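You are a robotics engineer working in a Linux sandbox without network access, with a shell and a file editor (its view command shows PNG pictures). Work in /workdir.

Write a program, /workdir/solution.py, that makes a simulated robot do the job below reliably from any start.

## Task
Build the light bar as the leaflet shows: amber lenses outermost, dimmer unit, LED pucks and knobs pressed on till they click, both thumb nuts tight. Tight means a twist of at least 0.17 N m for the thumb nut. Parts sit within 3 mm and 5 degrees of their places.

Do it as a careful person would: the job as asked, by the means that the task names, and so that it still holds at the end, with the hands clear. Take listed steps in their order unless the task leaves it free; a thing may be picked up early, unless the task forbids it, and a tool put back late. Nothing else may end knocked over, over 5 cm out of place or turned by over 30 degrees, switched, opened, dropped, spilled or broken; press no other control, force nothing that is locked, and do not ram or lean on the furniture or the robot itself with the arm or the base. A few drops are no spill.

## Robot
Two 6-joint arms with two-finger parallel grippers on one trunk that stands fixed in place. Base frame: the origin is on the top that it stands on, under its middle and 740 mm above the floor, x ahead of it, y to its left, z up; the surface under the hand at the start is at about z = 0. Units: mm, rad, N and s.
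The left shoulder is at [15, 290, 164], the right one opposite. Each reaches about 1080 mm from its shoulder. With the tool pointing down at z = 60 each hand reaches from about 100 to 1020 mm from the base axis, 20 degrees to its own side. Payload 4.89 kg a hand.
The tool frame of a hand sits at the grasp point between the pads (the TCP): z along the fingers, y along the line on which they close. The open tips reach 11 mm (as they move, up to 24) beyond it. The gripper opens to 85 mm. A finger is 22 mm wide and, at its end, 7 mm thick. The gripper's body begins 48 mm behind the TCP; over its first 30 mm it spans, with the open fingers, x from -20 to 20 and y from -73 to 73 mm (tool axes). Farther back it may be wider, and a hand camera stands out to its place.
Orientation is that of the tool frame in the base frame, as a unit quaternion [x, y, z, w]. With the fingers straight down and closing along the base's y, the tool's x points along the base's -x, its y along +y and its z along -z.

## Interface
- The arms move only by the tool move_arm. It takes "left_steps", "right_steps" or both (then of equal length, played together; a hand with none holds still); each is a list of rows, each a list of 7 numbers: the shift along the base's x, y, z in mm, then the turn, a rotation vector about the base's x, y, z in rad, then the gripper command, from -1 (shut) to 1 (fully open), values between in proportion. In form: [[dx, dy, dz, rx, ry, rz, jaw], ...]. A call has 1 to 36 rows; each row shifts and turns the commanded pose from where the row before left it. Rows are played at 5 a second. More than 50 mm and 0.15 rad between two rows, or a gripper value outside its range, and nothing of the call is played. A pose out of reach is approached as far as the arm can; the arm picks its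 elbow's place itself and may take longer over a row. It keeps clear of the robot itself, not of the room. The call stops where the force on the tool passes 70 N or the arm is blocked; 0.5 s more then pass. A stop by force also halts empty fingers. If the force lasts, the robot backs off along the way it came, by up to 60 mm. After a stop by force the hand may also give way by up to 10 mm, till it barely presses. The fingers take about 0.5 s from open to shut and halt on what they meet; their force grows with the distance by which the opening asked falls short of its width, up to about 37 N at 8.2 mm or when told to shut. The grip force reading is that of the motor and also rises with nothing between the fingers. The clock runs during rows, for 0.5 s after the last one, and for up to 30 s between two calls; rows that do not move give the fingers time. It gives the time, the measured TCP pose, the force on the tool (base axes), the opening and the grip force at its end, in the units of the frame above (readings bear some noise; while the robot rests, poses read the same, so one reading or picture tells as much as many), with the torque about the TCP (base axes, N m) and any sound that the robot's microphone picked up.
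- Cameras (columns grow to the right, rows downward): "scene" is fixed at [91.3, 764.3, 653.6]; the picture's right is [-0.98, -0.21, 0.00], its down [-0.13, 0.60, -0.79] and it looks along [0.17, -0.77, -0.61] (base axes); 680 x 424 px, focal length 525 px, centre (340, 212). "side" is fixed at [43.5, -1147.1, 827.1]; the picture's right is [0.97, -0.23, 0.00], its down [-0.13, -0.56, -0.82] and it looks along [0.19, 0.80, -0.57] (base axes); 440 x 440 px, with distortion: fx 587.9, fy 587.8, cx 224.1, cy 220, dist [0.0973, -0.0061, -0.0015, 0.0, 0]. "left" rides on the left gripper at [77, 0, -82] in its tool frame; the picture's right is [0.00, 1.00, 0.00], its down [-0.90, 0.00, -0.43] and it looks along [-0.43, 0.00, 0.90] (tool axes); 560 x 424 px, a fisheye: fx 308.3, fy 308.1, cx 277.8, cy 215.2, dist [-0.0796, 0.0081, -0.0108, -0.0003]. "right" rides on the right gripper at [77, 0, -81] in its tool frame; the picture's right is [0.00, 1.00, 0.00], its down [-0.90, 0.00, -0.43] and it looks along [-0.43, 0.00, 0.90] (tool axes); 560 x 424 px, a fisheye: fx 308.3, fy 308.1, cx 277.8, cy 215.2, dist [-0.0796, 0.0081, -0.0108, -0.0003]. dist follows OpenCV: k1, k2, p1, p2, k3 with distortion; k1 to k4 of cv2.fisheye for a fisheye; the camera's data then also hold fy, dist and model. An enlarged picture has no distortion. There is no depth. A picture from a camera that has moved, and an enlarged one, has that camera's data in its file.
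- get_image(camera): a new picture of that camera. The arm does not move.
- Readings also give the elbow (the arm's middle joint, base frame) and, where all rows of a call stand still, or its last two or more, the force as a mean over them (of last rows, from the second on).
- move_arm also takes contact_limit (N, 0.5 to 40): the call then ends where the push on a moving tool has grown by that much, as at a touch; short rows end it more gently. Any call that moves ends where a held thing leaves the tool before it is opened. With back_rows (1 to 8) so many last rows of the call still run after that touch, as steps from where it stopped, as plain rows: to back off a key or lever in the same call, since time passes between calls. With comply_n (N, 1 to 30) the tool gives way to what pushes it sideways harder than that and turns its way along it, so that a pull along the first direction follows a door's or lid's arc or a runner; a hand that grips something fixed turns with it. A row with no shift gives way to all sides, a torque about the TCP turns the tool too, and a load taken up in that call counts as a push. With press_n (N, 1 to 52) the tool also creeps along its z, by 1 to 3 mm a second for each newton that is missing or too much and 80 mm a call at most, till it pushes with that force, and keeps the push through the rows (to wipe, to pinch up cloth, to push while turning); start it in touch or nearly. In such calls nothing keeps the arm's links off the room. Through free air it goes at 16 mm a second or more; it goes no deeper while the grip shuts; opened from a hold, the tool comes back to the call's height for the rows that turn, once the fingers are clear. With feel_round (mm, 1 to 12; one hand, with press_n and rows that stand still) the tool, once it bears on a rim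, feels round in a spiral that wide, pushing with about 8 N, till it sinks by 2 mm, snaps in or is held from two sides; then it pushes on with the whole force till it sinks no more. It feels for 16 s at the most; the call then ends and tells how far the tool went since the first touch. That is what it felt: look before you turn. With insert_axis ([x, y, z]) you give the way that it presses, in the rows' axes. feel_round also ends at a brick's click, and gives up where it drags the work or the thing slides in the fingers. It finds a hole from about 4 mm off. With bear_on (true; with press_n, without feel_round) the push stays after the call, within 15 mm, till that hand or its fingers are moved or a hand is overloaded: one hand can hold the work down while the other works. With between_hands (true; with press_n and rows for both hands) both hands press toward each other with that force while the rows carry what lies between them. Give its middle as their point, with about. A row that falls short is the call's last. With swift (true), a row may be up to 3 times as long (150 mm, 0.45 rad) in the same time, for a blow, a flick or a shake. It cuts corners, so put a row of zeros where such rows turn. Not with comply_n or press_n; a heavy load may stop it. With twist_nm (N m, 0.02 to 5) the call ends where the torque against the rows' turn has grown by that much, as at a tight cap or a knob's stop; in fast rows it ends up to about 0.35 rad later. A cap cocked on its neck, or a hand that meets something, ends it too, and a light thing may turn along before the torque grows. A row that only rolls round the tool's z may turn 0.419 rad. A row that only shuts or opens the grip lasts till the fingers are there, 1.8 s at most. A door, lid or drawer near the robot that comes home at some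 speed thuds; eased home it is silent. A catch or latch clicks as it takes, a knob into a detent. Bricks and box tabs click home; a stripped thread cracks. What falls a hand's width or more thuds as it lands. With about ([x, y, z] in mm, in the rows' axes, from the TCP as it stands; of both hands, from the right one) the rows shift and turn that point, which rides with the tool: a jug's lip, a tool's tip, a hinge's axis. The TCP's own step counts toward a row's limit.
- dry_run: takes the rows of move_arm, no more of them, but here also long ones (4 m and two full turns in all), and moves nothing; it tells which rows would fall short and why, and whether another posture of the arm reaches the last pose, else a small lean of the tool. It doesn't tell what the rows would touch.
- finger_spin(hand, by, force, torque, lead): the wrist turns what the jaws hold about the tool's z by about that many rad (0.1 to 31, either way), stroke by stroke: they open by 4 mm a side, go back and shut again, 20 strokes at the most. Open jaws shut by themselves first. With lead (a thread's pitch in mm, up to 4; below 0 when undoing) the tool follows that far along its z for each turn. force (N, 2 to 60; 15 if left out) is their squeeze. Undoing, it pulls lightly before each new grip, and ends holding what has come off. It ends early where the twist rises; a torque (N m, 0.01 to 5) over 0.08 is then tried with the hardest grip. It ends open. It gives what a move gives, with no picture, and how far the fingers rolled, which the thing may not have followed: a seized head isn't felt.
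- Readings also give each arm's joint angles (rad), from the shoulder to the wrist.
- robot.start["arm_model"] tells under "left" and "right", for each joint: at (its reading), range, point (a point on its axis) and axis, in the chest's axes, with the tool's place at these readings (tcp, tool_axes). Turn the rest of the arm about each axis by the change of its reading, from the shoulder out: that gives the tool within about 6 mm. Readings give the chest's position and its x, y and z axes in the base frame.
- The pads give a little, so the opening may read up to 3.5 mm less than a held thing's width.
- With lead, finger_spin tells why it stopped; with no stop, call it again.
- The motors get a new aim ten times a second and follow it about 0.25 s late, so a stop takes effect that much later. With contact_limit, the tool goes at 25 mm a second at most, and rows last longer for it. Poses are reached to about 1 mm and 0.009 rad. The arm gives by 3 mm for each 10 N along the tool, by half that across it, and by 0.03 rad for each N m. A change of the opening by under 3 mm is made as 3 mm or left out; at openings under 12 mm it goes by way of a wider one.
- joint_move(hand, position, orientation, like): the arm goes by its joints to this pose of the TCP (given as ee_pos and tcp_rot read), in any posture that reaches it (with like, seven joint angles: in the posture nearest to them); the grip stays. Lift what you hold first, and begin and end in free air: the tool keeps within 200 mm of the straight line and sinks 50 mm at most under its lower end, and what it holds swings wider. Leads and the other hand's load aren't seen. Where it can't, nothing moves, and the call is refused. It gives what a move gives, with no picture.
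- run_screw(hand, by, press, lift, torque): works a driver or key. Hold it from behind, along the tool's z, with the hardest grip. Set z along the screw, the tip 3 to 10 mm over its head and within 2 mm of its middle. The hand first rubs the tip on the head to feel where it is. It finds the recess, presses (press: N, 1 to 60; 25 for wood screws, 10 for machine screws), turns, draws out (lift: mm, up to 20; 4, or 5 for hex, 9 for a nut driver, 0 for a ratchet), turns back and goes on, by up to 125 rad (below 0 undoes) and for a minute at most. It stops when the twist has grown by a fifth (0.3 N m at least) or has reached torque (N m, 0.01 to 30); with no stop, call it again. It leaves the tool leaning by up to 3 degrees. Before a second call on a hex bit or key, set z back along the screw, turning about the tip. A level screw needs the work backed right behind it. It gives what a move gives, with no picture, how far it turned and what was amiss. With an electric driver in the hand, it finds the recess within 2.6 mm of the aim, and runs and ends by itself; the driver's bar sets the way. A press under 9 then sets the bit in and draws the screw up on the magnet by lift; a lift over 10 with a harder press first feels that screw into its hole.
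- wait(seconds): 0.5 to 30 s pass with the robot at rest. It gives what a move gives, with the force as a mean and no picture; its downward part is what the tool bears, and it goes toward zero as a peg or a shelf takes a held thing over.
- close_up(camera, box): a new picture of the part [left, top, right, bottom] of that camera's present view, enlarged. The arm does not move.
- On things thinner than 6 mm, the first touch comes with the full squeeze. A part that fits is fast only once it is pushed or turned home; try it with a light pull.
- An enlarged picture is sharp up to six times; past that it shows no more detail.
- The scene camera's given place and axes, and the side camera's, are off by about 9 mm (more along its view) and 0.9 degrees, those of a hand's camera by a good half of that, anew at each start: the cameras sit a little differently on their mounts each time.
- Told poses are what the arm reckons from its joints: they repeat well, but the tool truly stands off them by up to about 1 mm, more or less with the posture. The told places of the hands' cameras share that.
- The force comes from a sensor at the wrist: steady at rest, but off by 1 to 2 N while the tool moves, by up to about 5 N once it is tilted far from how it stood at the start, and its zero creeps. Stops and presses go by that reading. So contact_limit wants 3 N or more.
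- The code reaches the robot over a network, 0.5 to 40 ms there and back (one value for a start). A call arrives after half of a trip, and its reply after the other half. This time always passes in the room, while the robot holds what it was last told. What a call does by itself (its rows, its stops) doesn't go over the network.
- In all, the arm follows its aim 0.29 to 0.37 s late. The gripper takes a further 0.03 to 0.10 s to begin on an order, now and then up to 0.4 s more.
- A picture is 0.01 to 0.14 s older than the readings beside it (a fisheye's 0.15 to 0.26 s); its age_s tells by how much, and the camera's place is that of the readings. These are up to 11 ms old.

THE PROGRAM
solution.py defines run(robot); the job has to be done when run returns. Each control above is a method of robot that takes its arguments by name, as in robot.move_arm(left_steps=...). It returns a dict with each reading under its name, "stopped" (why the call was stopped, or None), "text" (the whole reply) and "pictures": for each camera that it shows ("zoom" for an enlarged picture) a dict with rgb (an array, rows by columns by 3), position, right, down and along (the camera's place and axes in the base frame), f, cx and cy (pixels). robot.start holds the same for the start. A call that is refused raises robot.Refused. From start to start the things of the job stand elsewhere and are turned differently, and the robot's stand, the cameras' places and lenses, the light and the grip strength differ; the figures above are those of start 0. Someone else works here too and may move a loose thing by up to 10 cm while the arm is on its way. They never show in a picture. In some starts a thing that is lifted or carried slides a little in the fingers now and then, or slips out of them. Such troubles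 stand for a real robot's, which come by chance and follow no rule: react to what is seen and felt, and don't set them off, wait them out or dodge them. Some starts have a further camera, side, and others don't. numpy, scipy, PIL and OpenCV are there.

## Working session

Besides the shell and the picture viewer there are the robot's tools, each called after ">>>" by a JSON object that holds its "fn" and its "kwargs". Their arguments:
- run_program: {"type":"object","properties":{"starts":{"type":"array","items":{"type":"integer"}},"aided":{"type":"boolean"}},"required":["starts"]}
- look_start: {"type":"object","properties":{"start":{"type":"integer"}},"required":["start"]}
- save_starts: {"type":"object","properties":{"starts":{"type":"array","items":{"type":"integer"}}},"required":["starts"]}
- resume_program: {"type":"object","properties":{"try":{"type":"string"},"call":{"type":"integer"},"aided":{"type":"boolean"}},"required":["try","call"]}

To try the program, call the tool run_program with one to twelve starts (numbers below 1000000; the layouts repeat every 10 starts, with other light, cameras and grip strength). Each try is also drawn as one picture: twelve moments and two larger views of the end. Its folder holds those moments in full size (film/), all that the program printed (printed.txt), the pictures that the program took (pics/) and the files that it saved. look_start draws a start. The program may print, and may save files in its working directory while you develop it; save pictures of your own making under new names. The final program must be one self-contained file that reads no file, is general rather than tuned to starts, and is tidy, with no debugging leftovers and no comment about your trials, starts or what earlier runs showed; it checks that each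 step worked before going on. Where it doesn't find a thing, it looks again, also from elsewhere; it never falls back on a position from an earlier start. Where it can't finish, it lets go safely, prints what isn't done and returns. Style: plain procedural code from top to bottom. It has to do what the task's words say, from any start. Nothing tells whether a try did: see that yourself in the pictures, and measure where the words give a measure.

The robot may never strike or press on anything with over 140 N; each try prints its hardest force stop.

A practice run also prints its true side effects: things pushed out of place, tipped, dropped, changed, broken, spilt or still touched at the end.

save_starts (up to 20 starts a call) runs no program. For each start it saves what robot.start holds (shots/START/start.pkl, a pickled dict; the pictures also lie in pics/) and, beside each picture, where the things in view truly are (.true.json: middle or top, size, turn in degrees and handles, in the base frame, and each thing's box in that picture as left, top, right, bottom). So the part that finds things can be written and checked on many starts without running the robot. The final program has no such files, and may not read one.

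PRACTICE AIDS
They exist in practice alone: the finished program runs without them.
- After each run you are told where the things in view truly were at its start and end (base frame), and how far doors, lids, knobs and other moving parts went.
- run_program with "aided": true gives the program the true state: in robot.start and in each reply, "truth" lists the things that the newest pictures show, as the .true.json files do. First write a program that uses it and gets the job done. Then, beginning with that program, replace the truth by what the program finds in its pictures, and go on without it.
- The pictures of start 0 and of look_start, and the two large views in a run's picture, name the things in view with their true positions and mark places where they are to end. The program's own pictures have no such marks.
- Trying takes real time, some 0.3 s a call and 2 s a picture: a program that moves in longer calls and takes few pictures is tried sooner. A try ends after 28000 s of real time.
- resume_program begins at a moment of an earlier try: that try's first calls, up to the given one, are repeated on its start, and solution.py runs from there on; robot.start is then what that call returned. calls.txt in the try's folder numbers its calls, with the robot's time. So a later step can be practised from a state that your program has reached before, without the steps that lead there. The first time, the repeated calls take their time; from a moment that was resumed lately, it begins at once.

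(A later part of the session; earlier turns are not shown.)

```bash
cd /workdir && awk '/> install  thumb nut@141/{f=1} f' runs/019_start36/log.txt | grep -v "ident\|sightings\|plan_grasp" | cut -c1-260 | sed -n '8,40p'; grep -A28 "> install  cover" runs/019_start34/log.txt | grep "err\|move" | cut -c1-200;  grep -A28 "> install  dimmer" runs/019_start34/log.txt | grep "err\|move" | cut -c1-200; grep -n "^6[89][0-9]\b" runs/019_start36/calls.txt | cut -c1-200 | head -20
```

```text
  < pick None HELD
  > lower_onto_seat  thumb nut@141.0 #670 real1231
    > hover_by_seat  thumb nut@141.0 #670 real1231
      > look_at_bar  right [230.37, 48.6, 69.81] #672 real1234
        fit v100 heat sink 21 sup 0.80/196 [ 0.61 -0.06 -0.36] [-0.09  0.48  0.03] res 0.27
      < look_at_bar v100 [236.13, -92.37, -0.36, 92.09, 0.0]
      fit v100 peg 1 sup 0.62/42 [ 0.12 -0.29 -0.  ] [0. 0. 0.] res 0.51
    < hover_by_seat 1.31 
    > look_at_held  #676 real1236
      fit v101 thumb nut 1 sup 0.94/72 [ 1.04 -1.16  0.24] [0.62 0.08 0.  ] res 0.51
    < look_at_held True (array([ 0.67, -0.6 , 26.51]), array([-0.12,  0.62]))
    err done [ 0.47 -0.28  0.44] [-4.62 -2.43  4.34] F [1.2, -1.1, 0.7]
    DROP[231,49,98]
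    err STOP [ 0.47 -0.28  7.54] [-1.78 -2.39  7.15] F [2.1, -0.1, 1.9]
    > hover_by_seat  thumb nut@141.0 #681 real1243
      > look_at_bar  right [231.27, 48.67, 69.64] #683 real1249
        fit v102 heat sink 21 sup 0.12/193 [-0.36  0.03  1.67] [-0.19 -0.02  1.21] res 0.73
        fit v102 heat sink 21 sup 0.15/193 [-2.28  0.51  1.47] [-0.16  0.03  3.17] res 0.73
      < look_at_bar None [236.13, -92.37, -0.36, 92.09, 0.0]
      > find_bar  (right) #685 real1251
      < find_bar False 
      #699 t1094.6 move r 18  [354.0, 55.3, 275.1] F [1.8, -1.0, -2.7] T [-0.09, 0.34, -0.03] w 21.1 stops so far: 1, the hardest at 96 N|stopped in row 11 (right hand): the force on the tool passed its limit at 96 N (the readings are from after the stop); the
      > look_at_bar  right [231.27, 48.67, 69.64] #699 real1331
        #700 wait stops so far: 1, the hardest at 96 N
        fit v107 heat sink 21 sup 0.06/254 [1.08 0.51 0.42] [-0.05  0.04 -0.19] res 0.93
        fit v107 heat sink 21 sup 0.07/254 [ 0.97  0.04 -0.16] [ 0.03  0.05 -0.23] res 0.65
      < look_at_bar None [236.13, -92.37, -0.36, 92.09, 0.0]
      > find_bar  (right) #701 real1335
        #702 t1099.0 move r 12  [359.4, -60.0, 348.1] F [1.1, 0.3, -9.5] T [0.0, 0.41, -0.01] w 20.5 stops so far: 1, the hardest at 96 N
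        #703 wait stops so far: 1, the hardest at 96 N
        #705 t1103.6 move r 7  [360.0, -229.8, 348.7] F [1.3, 0.1, -8.7] T [0.08, 0.41, -0.03] w 20.5 stops so far: 1, the hardest at 96 N
        #706 wait stops so far: 1, the hardest at 96 N
        #708 t1110.4 move r 18  [359.1, 230.3, 348.4] F [1.2, -0.6, -9.0] T [0.14, 0.39, -0.04] w 20.5 stops so far: 1, the hardest at 96 N
    err done [-0.2   0.35  0.99] [2.61 5.76 8.14] F [0.3, 0.1, 0.4]
    err done [-0.89  0.13 -0.27] [-6.8  -1.09  1.11] F [0.1, -0.1, -0.4]
    #682 t932.4 move l 21 {'contact_limit': 10} [227.9, 11.9, 64.3] F [0.8, -0.4, -0.6] T [-0.02, 0.15, 0.0] w 56.1 stopped in row 19 (left hand): contact
    err STOP [-0.59  0.63  6.93] [ 0.28 -2.44 -0.3 ] F [0.8, -0.4, -0.6]
    err done [ 0.3   0.02 -0.19] [-2.99 -1.69  3.26] F [2.0, 1.5, -0.1]
    err done [-0.02 -0.09  0.14] [-2.76 -1.31 -1.06] F [1.7, 1.0, -0.5]
    #118 t153.9 move l 15 {'contact_limit': 10} [234.3, 10.9, 63.1] F [2.0, 1.0, 0.9] T [-0.19, 0.13, 0.1] w 49.9 stopped in row 13 (left hand): contact
    err STOP [-0.12 -0.19  7.44] [-2.75 -3.24 -1.06] F [2.0, 1.0, 0.9]
680:680 1063.2 s move_arm
681:681 1064.6 s move_arm
682:682 1064.8 s dry_run
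683:683 1066.6 s move_arm
684:684 1067.6 s wait
685:685 1067.6 s close_up
686:686 1072.1 s move_arm
687:687 1073.1 s wait
688:688 1073.1 s close_up
689:689 1077.0 s move_arm
690:690 1078.0 s wait
691:691 1078.0 s close_up
692:692 1083.9 s move_arm
693:693 1084.9 s wait
694:694 1084.9 s close_up
695:695 1089.5 s move_arm
696:696 1090.5 s wait
697:697 1090.5 s close_up
698:698 1092.1 s dry_run
699:699 1094.6 s move_arm
```

```bash
cd /workdir && wc -l p*.py && cat p4_task.py
```

```text
  307 p1_shapes.py
  269 p2_vision.py
  415 p3_motion.py
  459 p4_task.py
   13 plot.py
 1463 total
# ---------------------------------------------------------------- planning

def bearer_of(job, step):
    """The thing on the bar that takes a step's part."""
    place = apply(job.bar[0].pose, (step.x, 0, step.z))
    return min((one for one in job.bar if one.kind == step.on), key=lambda one: norm(one.pose[:3, 3] - place))


def seat_of(job, step):
    seat = job.bar[0].pose @ frame((step.x, 0, step.z))
    if step.on != "heat sink":
        seat[:2, 3] = bearer_of(job, step).pose[:2, 3]
    return seat


def placing_pose(seat, spin, grip):
    return seat @ upright((0, 0, 0), spin) @ inv(grip)


def grip_width(kind, grip):
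    return width_of(thing(kind, grip), np.array([0, 1, 0]))


def plan_placing(job, hand, kind, grip, seat):
    """The turn of a gripped part on a seat that leaves the gripper most room, or None."""
    options = [Record(tool=placing_pose(seat, spin, grip), width=grip_width(kind, grip) + 12, cost=0, spin=spin)
               for spin in (YAWS if SHAPES[kind].is_round else (0, np.pi))]
    best = roomiest(job, hand, options, seat[:3, 3])
    return best and best.spin


def upright_lean(grip):
    """The lean of the tool at which a gripped part is upright; held by its ends, it never is."""
    return np.arctan2(grip[0, 2], -grip[2, 2]) if abs(grip[1, 2]) < 0.7 else np.pi / 2


def resting_lean(grip):
    """The lean at which to set a gripped part down: upright if the tool can, else lying, else head down."""
    leans = wrapped(upright_lean(grip) + np.array([0, 90, -90, 180]) * DEGREE)
    return next(lean for lean in leans if -42 * DEGREE < lean < 66 * DEGREE)


def resting_tilt(grip):
    return tilt_of(pointing_down((0, 0, 0), 0, resting_lean(grip)) @ grip)


def suits(kind, grip):
    """Whether a part can be fitted as it is held. A nut has to sit on the axis about which the wrist turns."""
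    if fingertip_height(inv(grip), grip_width(kind, grip)) < SHAPES[kind].tips - 2.5:
        return False
    if kind == "thumb nut":
        return abs(upright_lean(grip)) < 3 * DEGREE and norm(grip[:2, 3]) < 1.8
    return -26 * DEGREE < upright_lean(grip) < 50 * DEGREE


def squared(kind, grip):
    """How a part sits once the pads have turned it square to them."""
    across = grip[1, :3]
    square = across * (1, 1, 0) if SHAPES[kind].is_round and abs(across[2]) < 0.7 else np.round(across)
    return grip @ nudge(SHAPES[kind].solids[0][0], np.r_[0, 0, 0, np.cross(square, across)])


def grasp_yaws(part):
    """The yaws at which the pads meet a part squarely."""
    x, y, z = part.pose[:3, :3].T
    if SHAPES[part.kind].is_round and norm(z[:2]) < np.sin(8 * DEGREE):
        return YAWS
    lines = (np.cross(UP, z), z) if SHAPES[part.kind].is_round else (y,) if part.kind == "cover" else (x, y)
    return [np.arctan2(-line[0], line[1]) + turn for line in lines if abs(line[2]) < 0.35 for turn in (0, np.pi)]


def grasp_pose(part, yaw, lean, lift, aside):
    """The tool pose that sets the lowest corner of the fingertips at the part's gripping height.

    On a fallen part they also stay short of the side on which it is to be set down.
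    """
    middle, across = middle_of(part), heading(yaw + np.pi / 2)
    place = middle + aside * heading(yaw)
    place += across * (extent(part, across) - width_of(part, across) / 2 - across @ middle)
    place[2] = part.pose[2, 3] + SHAPES[part.kind].tips
    if not stands(part):
        place[2] = max(middle[2] - max(9, 22 * abs(np.sin(lean))), base_of(part)[2] + 2)
    tips = pointing_down(place + (14 + lift) * UP, yaw, lean) @ frame((14 - 11 * abs(np.sin(lean))) / np.cos(lean) * UP)
    if not stands(part):
        rest = resting_lean(inv(tips) @ part.pose)
        down = tips[:3, :3] @ (-np.sin(rest), 0, np.cos(rest))
        excess = down @ tips[:3, 3] + 11 * abs(np.sin(rest)) + 1.5 - extent(part, down)
        tips[:3, 3] -= max(excess, 0) * down
    return tips @ frame(-tip_reach(width_of(part, across)) * UP)


def grasp_options(job, part, lean):
    """Grasps at a lean. One costs more if it leaves the part unrighted, holds little of it or was blocked before."""
    pose, size = solids_of([part])[0]
    axis = apply(pose, np.linspace(-1, 1, 41)[:, None] * size[2] * UP)
    options = []
    for yaw in grasp_yaws(part):
        width = width_of(part, heading(yaw + np.pi / 2))
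        for lift, aside in ((0, 0), (3, 0), (6, 0), (0, 6), (0, -6), (3, 6), (3, -6)):
            tool = grasp_pose(part, yaw, lean, lift, aside)
            x, _, z = apply(inv(tool), axis).T
            bite = 2 * size[2] * np.mean((np.abs(x) < 11) & (z < tip_reach(width)))
            misses = sum(norm(apply(tool, (0, 20, 0)) - spot) < 12 for spot in job.misses)
            cost = (4 * resting_tilt(inv(tool) @ part.pose) + 0.5 * max(0, 8 - bite) + 3 * misses
                    + abs(lean) + 0.6 * (lift + abs(aside)))
            if bite > 2.5:
                options.append(Record(tool=tool, width=width + 12, cost=cost, yaw=yaw, style=(lean, lift, aside)))
    return options


def plan_grasp(job, part, step):
    """The most upright grasp from which a part can be fitted, else the best one for setting it down, or None."""
    hands, others = nearest_first(middle_of(part)), []
    for hand in hands:
        make_room(job, hand)
        for lean in np.r_[0:61:7.5, -30, -37.5] * DEGREE:
            grasp = roomiest(job, hand, grasp_options(job, part, lean), base_of(part))
            if grasp:
                grip = squared(part.kind, inv(grasp.tool) @ part.pose)
                if suits(part.kind, grip) and plan_placing(job, hand, part.kind, grip, seat_of(job, step)) is not None:
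                    return grasp
                others.append(grasp)
    return min(others, key=lambda grasp: grasp.rank + 2 * hands.index(grasp.hand), default=None)


# ---------------------------------------------------------------- handling a part

def close_on(job, hand, part, goal):
    """Lowers the open fingers round a part and shuts them; True if they hold something of its width."""
    above = raised(goal, tool_pose(job, hand)[2, 3] - goal[2, 3] - 4)
    if not move(job, hand, [above, goal], 2.5, contact_limit=4):
        if not is_at(job, hand, goal, 4):
            job.misses += list(apply(goal, [(0, 20, 0), (0, -20, 0)]))
            return False
        move(job, hand, [raised(tool_pose(job, hand), 2)])
    width = width_of(part, goal[:3, 1])
    if 0.85 * width - 4 < open_to(job, hand, 0) < width + 2:
        return True
    open_to(job, hand, width + 12)
    return False


def pick(job, part, step):
    """Takes a loose part up to the carrying height, or brings the list up to date if it lies otherwise."""
    job.loose = without(job.loose, part)
    grasp = plan_grasp(job, part, step)
    if not grasp:
        return
    hand = grasp.hand
    make_room(job, hand)
    set_jaw(job, hand, grasp.width)
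    clear = extent(part, UP) + 10 - fingertip_height(grasp.tool, grasp.width - 12)
    if not travel(job, hand, raised(grasp.tool, max(CARRY_HEIGHT - base_of(part)[2], clear))):
        return
    move(job, hand, [raised(grasp.tool, clear)], 5, contact_limit=6)
    seen = look_at_part(job, hand, part)
    yaws = [yaw for yaw in grasp_yaws(seen or part) if abs(wrapped(yaw - grasp.yaw)) < 0.2]
    if not seen:
        job.not_there.append(part)
    elif not yaws or seen.pose[:3, 2] @ part.pose[:3, 2] < 0.97:
        job.loose.insert(0, seen)
    elif close_on(job, hand, seen, grasp_pose(seen, yaws[0], *grasp.style)):
        grip = squared(part.kind, inv(tool_pose(job, hand)) @ seen.pose)
        job.held = Record(kind=part.kind, hand=hand, grip=grip, width=opening(job, hand))
        job.clicked = False
    else:
        job.loose.append(seen)
    rise(job, hand)


def let_go(job):
    hand = job.held.hand
    open_to(job, hand, opening(job, hand) + 12)
    job.held = None
    rise(job, hand)


def free_spots(job, room):
    """Places on the bench with about so much room round them, those that both hands reach first."""
    places = np.stack(np.meshgrid(np.arange(230, 440, 15), np.arange(-600, 601, 15), [8]), -1).reshape(-1, 3)
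    places = places[gap(places, obstacles(job)) > 35]
    tall = POST + job.backdrop + solids_of(job.bar + job.loose)
    costs = norm(places[:, :2] - (380, 0), axis=1) + 10 * np.maximum(room - gap(places, tall), 0)
    return [np.array([x, y, floor_at(job, (x, y))]) for x, y, _ in places[np.argsort(costs)]]


def can_be_righted(job, hand, part):
    """Whether a hand can take a lying part so that it may set it down upright."""
    options = [option for lean in (-30, 60) for option in grasp_options(job, part, lean * DEGREE)
               if not any(option.style[1:]) and resting_tilt(inv(option.tool) @ part.pose) < 0.1]
    return roomiest(job, hand, options, base_of(part)) is not None


def plan_set_down(job):
    """A tool pose that rests the held part on a free spot, as nearly upright as the grip allows, or None."""
    held = job.held
    lying = abs(np.cos(resting_tilt(held.grip))) < 0.7
    for choosy in (lying, False):
        for spot in free_spots(job, 120 if lying else 50)[:240:6]:
            options = []
            for yaw in YAWS:
                tool = pointing_down(spot, yaw, resting_lean(held.grip))
                tool = frame(spot - base_of(thing(held.kind, tool @ held.grip))) @ tool
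                part = thing(held.kind, tool @ held.grip)
                outline = apply(part.pose, SHAPES[held.kind].edges[:, :3]) * (1, 1, 0) + 8 * UP
                if gap(outline, obstacles(job)).min() > 10 and (not choosy or can_be_righted(job, held.hand, part)):
                    options.append(Record(tool=tool, width=held.width + 12, cost=0))
            best = roomiest(job, held.hand, options, spot)
            if best:
                return best.tool
    return None


def set_down(job):
    """Puts the held part down, to be taken anew."""
    held = job.held
    hand = held.hand
    rise(job, hand)
    if not still_holds(job):
        return
    look_at_held(job)
    goal = plan_set_down(job)
    if goal is not None and travel(job, hand, raised(goal, CARRY_HEIGHT)):
        if move(job, hand, [raised(goal, 14)], 5, contact_limit=6):
            move(job, hand, [raised(goal, -6)], 1.0, contact_limit=4)
        if still_holds(job):
            job.loose.insert(0, loose_part(job, held.kind, goal @ held.grip))
            let_go(job)


def hover_by_seat(job, step):
    """Brings the held part next to its seat and measures the seat; gives the part's turn on it."""
    held = job.held
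    for _ in range(3):
        seat = seat_of(job, step)
        spin = plan_placing(job, held.hand, step.kind, held.grip, seat)
        if spin is None:
            return None
        above = raised(placing_pose(seat, spin, held.grip), CARRY_HEIGHT - seat[2, 3])
        aside = seat[:3, 1] * np.sign(seat[0, 1]) * 100 if step.kind == "cover" else above[:3, 0] * (-25, -25, 0)
        travel(job, held.hand, frame(aside) @ above)
        if not still_holds(job):
            return None
        view = look_at_bar(job, held.hand, seat[:3, 3])
        if view:
            bearer = bearer_of(job, step)
            if step.on != "heat sink":
                others = without(job.bar, bearer) + held_things(job)
                result = fit(view, [bearer], others, bearer.pose, LOOSE_FIT, 1.2)
                if result.support > 0.6:
                    bearer.pose[:2, 3] = result.pose[:2, 3]
            return spin
        find_bar(job, [held.hand])
    return None


def lower_onto_seat(job, step):
    """Sets the held part into its seat; True if it went in as deep as it should."""
    held = job.held
    hand = held.hand
    for offset in ((0, 0), (0, 0), (0.9, 0), (-0.9, 0), (0, 0.9), (0, -0.9)):
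        spin = hover_by_seat(job, step) if suits(step.kind, held.grip) else None
        if spin is None:
            return False
        seat = seat_of(job, step) @ frame((*offset, 0))
        move(job, hand, [raised(placing_pose(seat, spin, held.grip), CARRY_HEIGHT - seat[2, 3])])
        move(job, hand, [raised(placing_pose(seat, spin, held.grip), step.entry + 8)], 5, contact_limit=6)
        if not (still_holds(job) and look_at_held(job) and suits(step.kind, held.grip)):
            return False
        goal = placing_pose(seat, spin, held.grip)
        move(job, hand, [raised(goal, step.entry + 3)], 3, contact_limit=6)
        move(job, hand, [raised(goal, -6)], 1.0, contact_limit=10)
        if not still_holds(job):
            return False
        if step.rest - 6 < tool_pose(job, hand)[2, 3] - goal[2, 3] < step.rest:
            return True
        rise(job, hand)
    return False


def tighten(job):
    """Screws the held nut down; True once it takes the torque without turning on."""
    for _ in range(8):
        note(job, job.robot.finger_spin(hand=job.held.hand, by=31, force=20, torque=NUT_TORQUE, lead=1.0))
        if "rose to the torque asked" in job.reply["text"] and job.reply["fingers rolled"] < 0.5:
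            return True
    return False


def press_home(job, hand, step):
    """Pushes a part straight down with the fingertips; True once it has clicked."""
    seat = seat_of(job, step)
    width = 14 if step.kind == "dimmer unit" else 0
    top = apply(seat, (0, 0, SHAPES[step.kind].face + 2 + tip_reach(width)))
    options = [Record(tool=pointing_down(top, yaw_of(seat) + turn), width=width, cost=abs(np.sin(turn)))
               for turn in (YAWS if SHAPES[step.kind].is_round else (0, np.pi))]
    for hand in (hand, HANDS[hand == "left"]):
        make_room(job, hand)
        best = roomiest(job, hand, options, seat[:3, 3])
        if best:
            break
    else:
        return False
    goal = best.tool
    set_jaw(job, hand, width)
    if not travel(job, hand, raised(goal, max(CARRY_HEIGHT + 28 - goal[2, 3], 15))):
        return False
    for force in (34, 48):
        if not job.clicked:
            move(job, hand, [raised(goal, 6)], 5, contact_limit=6)
            move(job, hand, [raised(goal, -5)], 1.0, contact_limit=4)
            stand_still(job, hand, 12, press_n=force)
            move(job, hand, [raised(tool_pose(job, hand), 0.35 * force + 6)], 5)
    rise(job, hand)
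    return job.clicked


def inspect(job, hand, step, least_support):
    """Looks at a step's seat from the side; gives the part that is seen there, or None, and whether it sits well."""
    tool = tool_pose(job, hand)
    if np.pi - tilt_of(tool) > 10 * DEGREE:
        outward = np.sign(tool[:2, 1] @ (tool[:2, 3] - job.foot[hand]))
        move(job, hand, [tool @ frame((0, 70 * outward, 0))])
    height = step.rest / 2 if step.clicks and not job.clicked else 0
    job.bar.append(thing(step.kind, raised(seat_of(job, step), height)))
    view = look_at_bar(job, hand, apply(job.bar[-1].pose, (0, 0, SHAPES[step.kind].face / 2)))
    part = job.bar.pop()
    if not view:
        return None, False
    others = job.bar if step.kind != "cover" else []
    result = fit(view, [part], others, part.pose, ASKEW, 2.0)
    if result.support < least_support or not has_tint(view, thing(step.kind, result.pose)):
        return None, False
    points = visible_edges(view, [part], others)[:, :3]
    strays = norm(project(view, apply(result.shift, points)) - project(view, points), axis=1)
    return thing(step.kind, result.pose), strays.max() < 2.0 * pixels_per_mm(view, part.pose[:3, 3])


# ---------------------------------------------------------------- the job

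def add_to_bar(job, step):
    job.bar.append(thing(step.kind, seat_of(job, step)))
    if step.kind == "dimmer unit":
        job.bar += [thing("peg", job.bar[0].pose @ frame((x, 0, SHAFT_TOP))) for x in SHAFTS]


def fell_into_seat(job, step):
    """Whether a lost part has landed in a free seat of its kind, which then becomes the step's; gives the hand that saw it."""
    for other in job.steps:
        if other.kind == step.kind != "thumb nut":
            view = look_down_on(job, seat_of(job, other)[:3, 3], 70)
            if view and inspect(job, view.hand, other, 0.78)[1]:
                step.x, other.x = other.x, step.x
                return view.hand
    return None


def bring_to_seat(job, step):
    """One attempt to get a part into a step's seat; gives the hand that is there then, or None."""
    if not still_holds(job):
        if is_missing(job, step.kind):
            hand = job.lost_at and fell_into_seat(job, step)
            if hand:
                return hand
            survey(job)
        for part in [part for part in job.loose if part.kind == step.kind][:1]:
            pick(job, part, step)
    if still_holds(job) and lower_onto_seat(job, step):
        return job.held.hand
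    if still_holds(job):
        set_down(job)
    return None


def install(job, step):
    """Fits one part; True once it is seen in its seat, and has clicked or is tight where it must."""
    for _ in range(12):
        hand = bring_to_seat(job, step)
        if not hand:
            continue
        if job.held:
            tight = step.kind != "thumb nut" or tighten(job)
            let_go(job)
            if not tight:
                return False
        part, sits_well = inspect(job, hand, step, 0.6)
        if sits_well and (not step.clicks or press_home(job, hand, step)):
            add_to_bar(job, step)
            return True
        if part:
            job.loose.insert(0, part)
    return False


def leaflet_steps():
    """Each part in the leaflet's order: what takes it, its places along the bar, its height,
    how far above that it begins to go in and may come to rest, and whether it clicks."""
    table = [("dimmer unit", "heat sink", (0.0,), PLATE, 5, 4.5, True),
             ("LED puck", "heat sink", RINGS, PLATE, 4, 3.5, True),
             ("reflector cup", "heat sink", RINGS, PLATE, 5, 1.8, False),
             ("amber lens", "reflector cup", RINGS[::3], PLATE + 28.5, 6, 2.5, False),
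             ("opal lens", "reflector cup", RINGS[1:3], PLATE + 28.5, 6, 2.5, False),
             ("spacer sleeve", "peg", STUDS, PLATE, 55, 4, False),
             ("cover", "heat sink", (0.0,), PLATE, 12, 4, False),
             ("thumb nut", "peg", STUDS, PLATE + 46, 9, 8, False),
             ("knob", "peg", SHAFTS, PLATE + 47, 9, 5, True)]
    return [Record(kind=kind, on=on, x=x, z=z, entry=entry, rest=rest, clicks=clicks)
            for kind, on, places, z, entry, rest, clicks in table for x in places]


def new_job(robot):
    start = robot.start
    job = Record(robot=robot, reply=start, steps=leaflet_steps(), loose=[], trays=[], backdrop=[], surveys=0,
                 not_there=[], misses=[], lost_at=[], held=None, clicked=False,
                 jaw={}, aim={}, foot={}, mount={}, camera_in_tool={})
    bare_sink = [thing("heat sink", np.eye(4))] + [thing("peg", frame((x, 0, STUD_TOP))) for x in STUDS]
    job.bar = shifted(bare_sink, upright((0, 0, 0), np.pi / 2))
    for hand in HANDS:
        job.jaw[hand] = 1.0
        job.aim[hand] = tool_pose(job, hand)
        job.foot[hand] = np.array(start["arm_model"][hand]["point"][0][:2]) + start["chest position"][:2]
        job.mount[hand] = np.eye(4)
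        job.camera_in_tool[hand] = inv(tool_pose(job, hand)) @ camera_pose(start["pictures"][hand])
    return job


def build(job):
    """Works through the leaflet, taking each step off the list when it is done."""
    for hand in HANDS:
        park(job, hand)
    if not find_bar(job, HANDS):
        print("The heat sink was not found.")
        return
    for hand in HANDS:
        if not (calibrate(job, hand) or find_bar(job, HANDS) and calibrate(job, hand)):
            print(f"The {hand} camera could not be calibrated.")
            return
    survey(job)
    while job.steps and install(job, job.steps[0]):
        job.steps.pop(0)
        job.lost_at = []


def run(robot):
    job = new_job(robot)
    try:
        build(job)
    except robot.Refused as refusal:
        print("A call was refused:", refusal)
    if still_holds(job):
        set_down(job)
    for hand in HANDS:
        park(job, hand)
    if job.steps:
        print("Not done:", ", ".join(step.kind for step in job.steps))
    else:
        print("The light bar is built.")
```

```bash
cd /workdir && cat p3_motion.py
```

```text
# ---------------------------------------------------------------- moving

def note(job, reply):
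    job.reply = reply
    job.clicked |= "snap" in reply["text"] or "click" in reply["text"]


def tool_pose(job, hand):
    return frame(job.reply[f"{hand}_ee_pos"], Rotation.from_quat(job.reply[f"{hand}_tcp_rot"]).as_rotvec())


def opening(job, hand):
    return job.reply[f"{hand}_gripper_width"]


def is_at(job, hand, goal, tolerance):
    return norm(change_between(tool_pose(job, hand), goal) * (1, 1, 1, 80, 80, 80)) < tolerance


def rows_through(job, hand, poses, step, turn_step):
    start = job.aim[hand] if is_at(job, hand, job.aim[hand], 2) else tool_pose(job, hand)
    rows = []
    for pose in poses:
        change = change_between(start, pose)
        count = int(max(norm(change[:3]) / step, norm(change[3:]) / turn_step)) + 1
        rows += [(change / count).tolist() + [job.jaw[hand]]] * count
        start = pose
    return rows


def play(job, hand, rows, **options):
    """Plays rows; True if nothing stopped them."""
    for first in range(0, len(rows), 36):
        note(job, job.robot.move_arm(**{f"{hand}_steps": rows[first:first + 36]}, **options))
        if job.reply["stopped"]:
            return False
    return True


def move(job, hand, poses, step=30.0, **options):
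    """Moves through poses. The joints go in small steps, so the aim is averaged with the reading."""
    done = play(job, hand, rows_through(job, hand, poses, step, 0.12), **options)
    error = 0.3 * change_between(poses[-1], tool_pose(job, hand))
    job.aim[hand] = frame(turn=error[3:]) @ poses[-1]
    job.aim[hand][:3, 3] = poses[-1][:3, 3] + error[:3]
    return done


def stand_still(job, hand, count, **options):
    return play(job, hand, [[0.0] * 6 + [job.jaw[hand]]] * count, **options)


def set_jaw(job, hand, width):
    """Sets the opening for the moves to come."""
    job.jaw[hand] = float(np.clip(2 * width / OPEN - 1, -1, 1))


def open_to(job, hand, width):
    set_jaw(job, hand, width)
    stand_still(job, hand, 3)
    return opening(job, hand)


def bearing(job, hand, pose):
    """The direction from the arm's foot to a pose."""
    x, y = pose[:2, 3] - job.foot[hand]
    return np.arctan2(y, x)


def arc_to(job, hand, goal):
    """Poses on the way round the arm's foot, with the wrist turning inside its range."""
    ends = (tool_pose(job, hand), goal)
    polar = np.array([(norm(end[:2, 3] - job.foot[hand]), bearing(job, hand, end), end[2, 3],
                       wrapped(yaw_of(end) - bearing(job, hand, end))) for end in ends])
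    swing = polar[1, 1] + polar[1, 3] - polar[0, 1] - polar[0, 3]
    lean = turn_of(upright((0, 0, 0), -swing) @ goal @ inv(ends[0]))
    poses = []
    for share in np.linspace(0, 1, 7)[1:-1]:
        radius, angle, z, _ = polar[0] + share * (polar[1] - polar[0])
        pose = upright((0, 0, 0), share * swing) @ frame(turn=share * lean) @ ends[0]
        pose[:3, 3] = np.array([*job.foot[hand], z]) + radius * heading(angle)
        while gap(points_on(gripper_solids(pose, OPEN)), job.backdrop).min() < 10:
            pose = raised(pose, 20)
        poses.append(pose)
    return poses + [goal]


def travel(job, hand, goal):
    return move(job, hand, arc_to(job, hand, goal)) and is_at(job, hand, goal, 5)


def can_reach(job, hand, above, goal):
    """Whether the arm gets to a goal by way of a pose above it, with more to spare while empty."""
    inward = heading(bearing(job, hand, goal)) * (-2 if job.held else -8)
    poses = arc_to(job, hand, above) + [goal, frame(inward) @ goal, frame(inward) @ above]
    reply = job.robot.dry_run(**{f"{hand}_steps": rows_through(job, hand, poses, 1000, 3)})
    return "would fall short" not in reply["text"]


def held_things(job):
    if not job.held:
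        return []
    return [thing(job.held.kind, tool_pose(job, job.held.hand) @ job.held.grip)]


def still_holds(job):
    """Whether the part is still between the fingers; if not, notes where it was lost."""
    if job.held and opening(job, job.held.hand) < 0.5 * job.held.width:
        job.lost_at.insert(0, middle_of(held_things(job)[0])[:2])
        job.held = None
    return job.held is not None


def rise(job, hand):
    """Lifts the fingertips, and what they hold, above everything on the table."""
    for _ in range(3):
        tool = tool_pose(job, hand)
        lowest = tool[2, 3] - 28
        if still_holds(job) and job.held.hand == hand:
            lowest = base_of(held_things(job)[0])[2]
        if lowest < CARRY_HEIGHT - 3:
            move(job, hand, [raised(tool, by) for by in (2, 6, 14, max(CARRY_HEIGHT - lowest, 14))], 20)


def side_of(hand):
    return 1 if hand == "left" else -1


def park(job, hand):
    goal = pointing_down((340, 400 * side_of(hand), 340), 0, 10 * DEGREE)
    if not is_at(job, hand, goal, 10):
        rise(job, hand)
        travel(job, hand, goal)


def make_room(job, hand):
    """Readies a hand for travel, with the other one out of its way."""
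    rise(job, hand)
    park(job, HANDS[hand == "left"])


def nearest_first(point):
    return sorted(HANDS, key=lambda hand: -side_of(hand) * point[1])


def obstacles(job):
    return POST + job.backdrop + walls_of(job.trays) + solids_of(job.bar + job.loose)


def forearm_height(job, hand, tool):
    """The height of the forearm's end, which dips as the tool points away from the arm's foot."""
    wrist = tool @ frame((0, 0, -242))
    skew = np.arcsin(min(133 / norm(wrist[:2, 3] - job.foot[hand]), 1))
    outward = heading(bearing(job, hand, wrist) + side_of(hand) * skew)
    return wrist[2, 3] - 100 * np.sin(np.arctan2(outward @ tool[:3, 2], -tool[2, 2]))


def roomiest(job, hand, options, point):
    """Of options, each a tool pose, an opening and a cost, the best reachable one for work at a point."""
    solids = [solid for solid in obstacles(job) if 1.5 < gap(point[None], [solid])[0] < 300]
    ranked = []
    for option in options:
        twist = abs(wrapped(yaw_of(option.tool) - bearing(job, hand, option.tool) + 0.25 * side_of(hand)))
        if twist < 2.6 and forearm_height(job, hand, option.tool) > 128:
            room = gap(points_on(gripper_solids(option.tool, option.width)), solids).min()
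            if room > 1.5:
                ranked.append(Record(**vars(option), hand=hand, rank=option.cost + twist + 0.5 * max(0, 8 - room)))
    for option in sorted(ranked, key=lambda option: option.rank)[:12]:
        if can_reach(job, hand, raised(option.tool, CARRY_HEIGHT - point[2]), option.tool):
            return option
    return None


# ---------------------------------------------------------------- looking

def camera_pose(picture):
    axes = np.c_[picture["right"], picture["down"], picture["along"]]
    return frame(picture["position"], Rotation.from_matrix(axes).as_rotvec())


def take_view(job, hand, point, radius):
    """An enlarged picture of what lies within radius of a point."""
    note(job, job.robot.wait(seconds=0.5))
    optics = job.robot.start["pictures"][hand]
    tool = tool_pose(job, hand)
    x, y, z = apply(inv(tool @ job.camera_in_tool[hand] @ job.mount[hand]), point)
    off_axis = np.arctan2(np.hypot(x, y), z)
    bent = off_axis * (1 + optics["dist"][0] * off_axis ** 2)
    middle = np.array([x, y]) / max(np.hypot(x, y), 1e-6) * bent * optics["f"]
    half = np.clip(optics["f"] * np.arctan(radius / norm((x, y, z))), 47, 170)
    size = np.array(optics["rgb"].shape[1::-1])
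    middle = np.clip(middle + (optics["cx"], optics["cy"]), half, size - half)
    box = [int(value) for value in (*(middle - half), *(middle + half))]
    picture = job.robot.close_up(camera=hand, box=box)["pictures"]["zoom"]
    image = cv2.GaussianBlur(picture["rgb"].astype(np.float32), (0, 0), 0.8)
    return Record(image=image, camera=camera_pose(picture) @ job.mount[hand], f=picture["f"],
                  centre=np.array([picture["cx"], picture["cy"]]) - 0.5,
                  noise=1 + 2 * np.median(norm(np.diff(image, axis=1), axis=2)),
                  hand=hand, gripper=gripper_solids(tool, opening(job, hand)))


def view_from(job, hand, point, yaw, lean, distance, radius):
    """Aims the hand's camera at a point and takes a view."""
    camera = pointing_down((0, 0, 0), yaw, lean) @ job.camera_in_tool[hand]
    travel(job, hand, pointing_down(point - distance * camera[:3, 2] - camera[:3, 3], yaw, lean))
    return take_view(job, hand, point, radius)


def overview(job, hand, x, y):
    """A wide view of the table round a spot."""
    make_room(job, hand)
    if not job.held:
        set_jaw(job, hand, OPEN)
    travel(job, hand, pointing_down((x + 70, y, 350), 0, 10 * DEGREE))
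    return take_view(job, hand, (x, y, 0), 240)


def look_down_on(job, point, radius, unlike=None):
    """A view of a point from above, and from another side than an earlier view; None if no hand gets there."""
    for hand in nearest_first(point):
        options = []
        for yaw in YAWS[::2]:
            for back in (20, 60, 100):
                tool = pointing_down(point + back * heading(yaw) + 1.7 * radius * UP, yaw)
                apart = norm((tool @ job.camera_in_tool[hand] - unlike.camera)[:2, 3]) if unlike else 0
                options.append(Record(tool=tool, width=OPEN, cost=back / 50 - min(apart, 90) / 20))
        make_room(job, hand)
        set_jaw(job, hand, OPEN)
        best = roomiest(job, hand, options, point)
        if best and travel(job, hand, best.tool):
            return take_view(job, hand, point, radius)
    return None


def find_bar(job, hands):
    """Seeks the bar, as far as it is built, in wide views; True if it is found."""
    lead = next((one for one in job.bar if one.kind == "cover"), job.bar[0])
    for x, y in ((290, 60), (290, 230), (290, -230), (400, 0)):
        for hand in hands:
            view = overview(job, hand, x, y * side_of(hand))
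            guess = upright((x, y * side_of(hand), 0), yaw_of(lead.pose)) @ inv(job.bar[0].pose)
            group = shifted([lead] + without(job.bar, lead), guess)
            for result in locate(view, group, held_things(job), 260, np.pi / 2, UNSURE):
                pose = upright((*result.pose[:2, 3], lead.pose[2, 3]), yaw_of(result.pose))
                job.bar = shifted(job.bar, pose @ inv(lead.pose))
                return True
    return False


def calibrate(job, hand):
    """Finds how the camera sits on its mount, from views of the heat sink from several sides."""
    make_room(job, hand)
    sink = job.bar[0]
    sightings = []
    for twist, lean in ((0, 35), (70, 0), (0, 0), (-70, 0), (-70, 30)):
        yaw = bearing(job, hand, sink.pose) - twist * DEGREE * side_of(hand)
        view = view_from(job, hand, apply(sink.pose, (0, 0, PLATE)), yaw, lean * DEGREE, 250, 120)
        for result in locate(view, [sink], [], 30, 0.06, UNSURE)[:1]:
            sightings.append((view.camera, inv(view.camera) @ result.pose))

    def poses(x):
        return sink.pose @ upright(x[:3], x[3] / 100), frame(x[4:7], x[7:] / 100)

    def errors(x):
        pose, mount = poses(x)
        return np.ravel([change_between(pose, camera @ mount @ seen) / np.repeat((0.4, 0.003), 3)
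                         for camera, seen in sightings])

    if len(sightings) < 4:
        return False
    spread = (10, 10, 0.5, 10, 6, 6, 6, 0.6, 0.6, 0.6)
    x = least_squares(lambda x: np.r_[errors(x), x / spread], np.zeros(10), loss="soft_l1").x
    if np.median(np.abs(errors(x))) > 2:
        return False
    pose, mount = poses(x)
    job.bar = shifted(job.bar, raised(pose, -pose[2, 3]) @ inv(sink.pose))
    job.mount[hand] = job.mount[hand] @ mount
    return True


def floor_at(job, place):
    in_tray = gap(np.array([[*place[:2], TRAY_FLOOR]]), job.trays)[0] < 0
    return TRAY_FLOOR if in_tray else 0.0


def loose_part(job, kind, pose):
    """A part at a measured pose, set on the floor if it is about there. A sleeve is the same either way up."""
    if kind == "spacer sleeve" and pose[2, 2] < -0.5:
        pose = pose @ frame(SHAPES[kind].face * UP, (np.pi, 0, 0))
    base = base_of(thing(kind, pose))
    height = base[2] - floor_at(job, base)
    return thing(kind, raised(pose, -height if height < 3.5 else 0))


def is_missing(job, kind):
    return sum(part.kind == kind for part in job.loose) < sum(step.kind == kind for step in job.steps)


def sightings(job, kind, place):
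    """Parts of a kind, on the floor or on other things near a place, that two views agree on."""
    known = job.bar + job.loose
    bulky = [one for one in known if SHAPES[one.kind].radius > 10]
    levels = {25 * round((one.pose[2, 3] + SHAPES[one.kind].face) / 25) for one in bulky
              if gap(np.array([[*place, middle_of(one)[2]]]), solids_of([one]))[0] < 30}
    points = [np.array([*place, level]) for level in levels - {0} | {floor_at(job, place)}]
    first = look_down_on(job, np.mean(points, axis=0), SHAPES[kind].radius + 55)
    second = first and look_down_on(job, np.mean(points, axis=0), SHAPES[kind].radius + 55, first)
    found = []
    for view, other in ((first, second), (second, first)) if second else ():
        for result in sum((identify(view, kind, point, known, 45) for point in points), []):
            seen = thing(kind, result.pose)
            check = fit(other, [seen], known, centre_of(seen), ASKEW, 2.5)
            letdowns = sum(norm(middle_of(one) - middle_of(seen)) < 12 for one in job.not_there)
            if check.support > 0.6 and (kind == "cover" or gap(middle_of(seen)[None], solids_of(bulky))[0] > 1):
                found.append(Record(pose=check.pose, score=(result.score + check.score) / (1 + letdowns),
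                                    is_sure=min(result.support, check.support) > 0.8 and not letdowns))
    return best_first(found)


def seek(job, kind, views):
    """Looks closely where a fallen part may lie: under its fall, at patches of its tint, along the bar."""
    model = SHAPES[kind]
    spots = patches(views, model.tint, POST + job.backdrop + solids_of(job.bar + job.loose))
    spots = [pose[:2, 3] for pose, (a, b, _) in sorted(spots, key=lambda patch: -min(patch[1][:2]))
             if min(a, b) > 3 and max(a, b) < model.radius + 60]
    along_bar = [apply(job.bar[0].pose, (x, 0, 0))[:2] for x in (28, -28, 84, -84, 140, -140)]
    found = []
    for place in spots[:1] + job.lost_at[:1] + spots[1:8] + along_bar:
        found = best_first(found + sightings(job, kind, place))
        if found and found[0].is_sure:
            break
    if found:
        job.loose.insert(0, loose_part(job, kind, found[0].pose))
    return bool(found)


def survey(job):
    """Lists the trays and the loose parts anew, from wide views of the bench that differ each time."""
    dx, dy, _ = 50 * min(job.surveys, 1) * heading(2.4 * job.surveys)
    job.surveys += 1
    spots = [(hand, 300 + dx, (y + dy) * side_of(hand)) for hand in HANDS for y in (400, 130)]
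    views = [overview(job, *spot) for spot in spots]
    job.trays = [(pose, size) for pose, size in patches(views, BLUE, []) if min(size[:2]) > 100]
    kinds = list(dict.fromkeys(step.kind for step in job.steps))
    found = []
    for view, (_, x, y) in zip(views, spots):
        for kind in kinds:
            guess = thing(kind, upright((x, y, 0 if kind == "cover" else TRAY_FLOOR), np.pi / 2))
            results = locate(view, [guess], job.bar, 240, np.pi / 2, count=10 if SHAPES[kind].is_round else 2)
            found += [(result.score, kind, result.pose) for result in results]
    job.loose = []
    for _, kind, pose in sorted(found, key=lambda entry: -entry[0]):
        place = np.array([*pose[:2, 3], floor_at(job, pose[:3, 3])])
        taken = job.backdrop + solids_of(job.bar + job.loose + [one for one in job.not_there if one.kind == kind])
        if is_missing(job, kind) and gap(place[None] + 5 * UP, taken)[0] > 5:
            job.loose.append(thing(kind, upright(place, yaw_of(pose))))
    job.backdrop = job.backdrop or backdrop_of(patches(views, GREY, solids_of(job.bar + job.loose)))
    for kind in kinds:
        while is_missing(job, kind):
            if not seek(job, kind, views):
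                break


def look_at_bar(job, hand, point):
    """Measures anew where the bar stands; gives the view, or None if the bar isn't there."""
    view = take_view(job, hand, point, 85)
    bar = shifted(job.bar, frame((0, 0, -job.bar[0].pose[2, 3])))
    others = job.loose + held_things(job)
    for slack in (2.5, 6):
        result = fit(view, bar, others, upright(point), STANDING, slack)
        place = apply(result.shift, point)
        if result.support > 0.52 and abs(place[2] - point[2]) < 3:
            job.bar = shifted(bar, upright(place, yaw_of(result.shift)) @ frame(-point))
            return view
    return None


def look_at_part(job, hand, part):
    """Measures anew where and which way up a part lies; gives it so, or None if it isn't there."""
    model = SHAPES[part.kind]
    view = take_view(job, hand, middle_of(part), min(max(model.radius, model.face / 2) + 22, 110))
    others = job.bar + job.loose
    found = locate(view, [part], others, 8, 0.1) if stands(part) else []
    found = found or locate(view, [part], others, 8, 0.1, ANYHOW)
    rivals = identify(view, part.kind, base_of(part), others, 12)
    if found:
        rivals = [rival for rival in rivals
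                  if rival.score > found[0].score + 4 and rival.pose[:3, 2] @ part.pose[:3, 2] < 0.98]
    found = rivals + found
    return loose_part(job, part.kind, found[0].pose) if found and found[0].support > 0.65 else None


def look_at_held(job):
    """Measures anew how the part sits in the fingers; False if it isn't seen there."""
    held = job.held
    model = SHAPES[held.kind]
    if held.kind == "cover":
        middle, radius = apply(tool_pose(job, held.hand), (60, 0, -5)), 80
    else:
        middle = apply(held_things(job)[0].pose, (0, 0, model.face / 2))
        radius = np.hypot(model.radius, model.face / 2) + 8
    view = take_view(job, held.hand, middle, radius)
    tool, part = tool_pose(job, held.hand), held_things(job)[0]
    pads = tool @ frame((tip_reach(held.width) - 7) * UP)
    best = fit(view, [part], job.bar, pads, GRIPPED, 1.5)
    if best.support < 0.8:
        for drop, tilt in product((0, 4, 8, 12), (0, -12, 12, -24, 24)):
            slid = shifted([part], raised(nudge(pads, np.array([0, 0, 0, 0, tilt * DEGREE, 0])), -drop))
            for result in locate(view, slid, job.bar, 10, 0, GRIPPED, 1, pads):
                if result.score > best.score + 8:
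                    best = result
    if best.support > 0.6:
        held.grip = inv(tool) @ best.pose
    return best.support > 0.6
```

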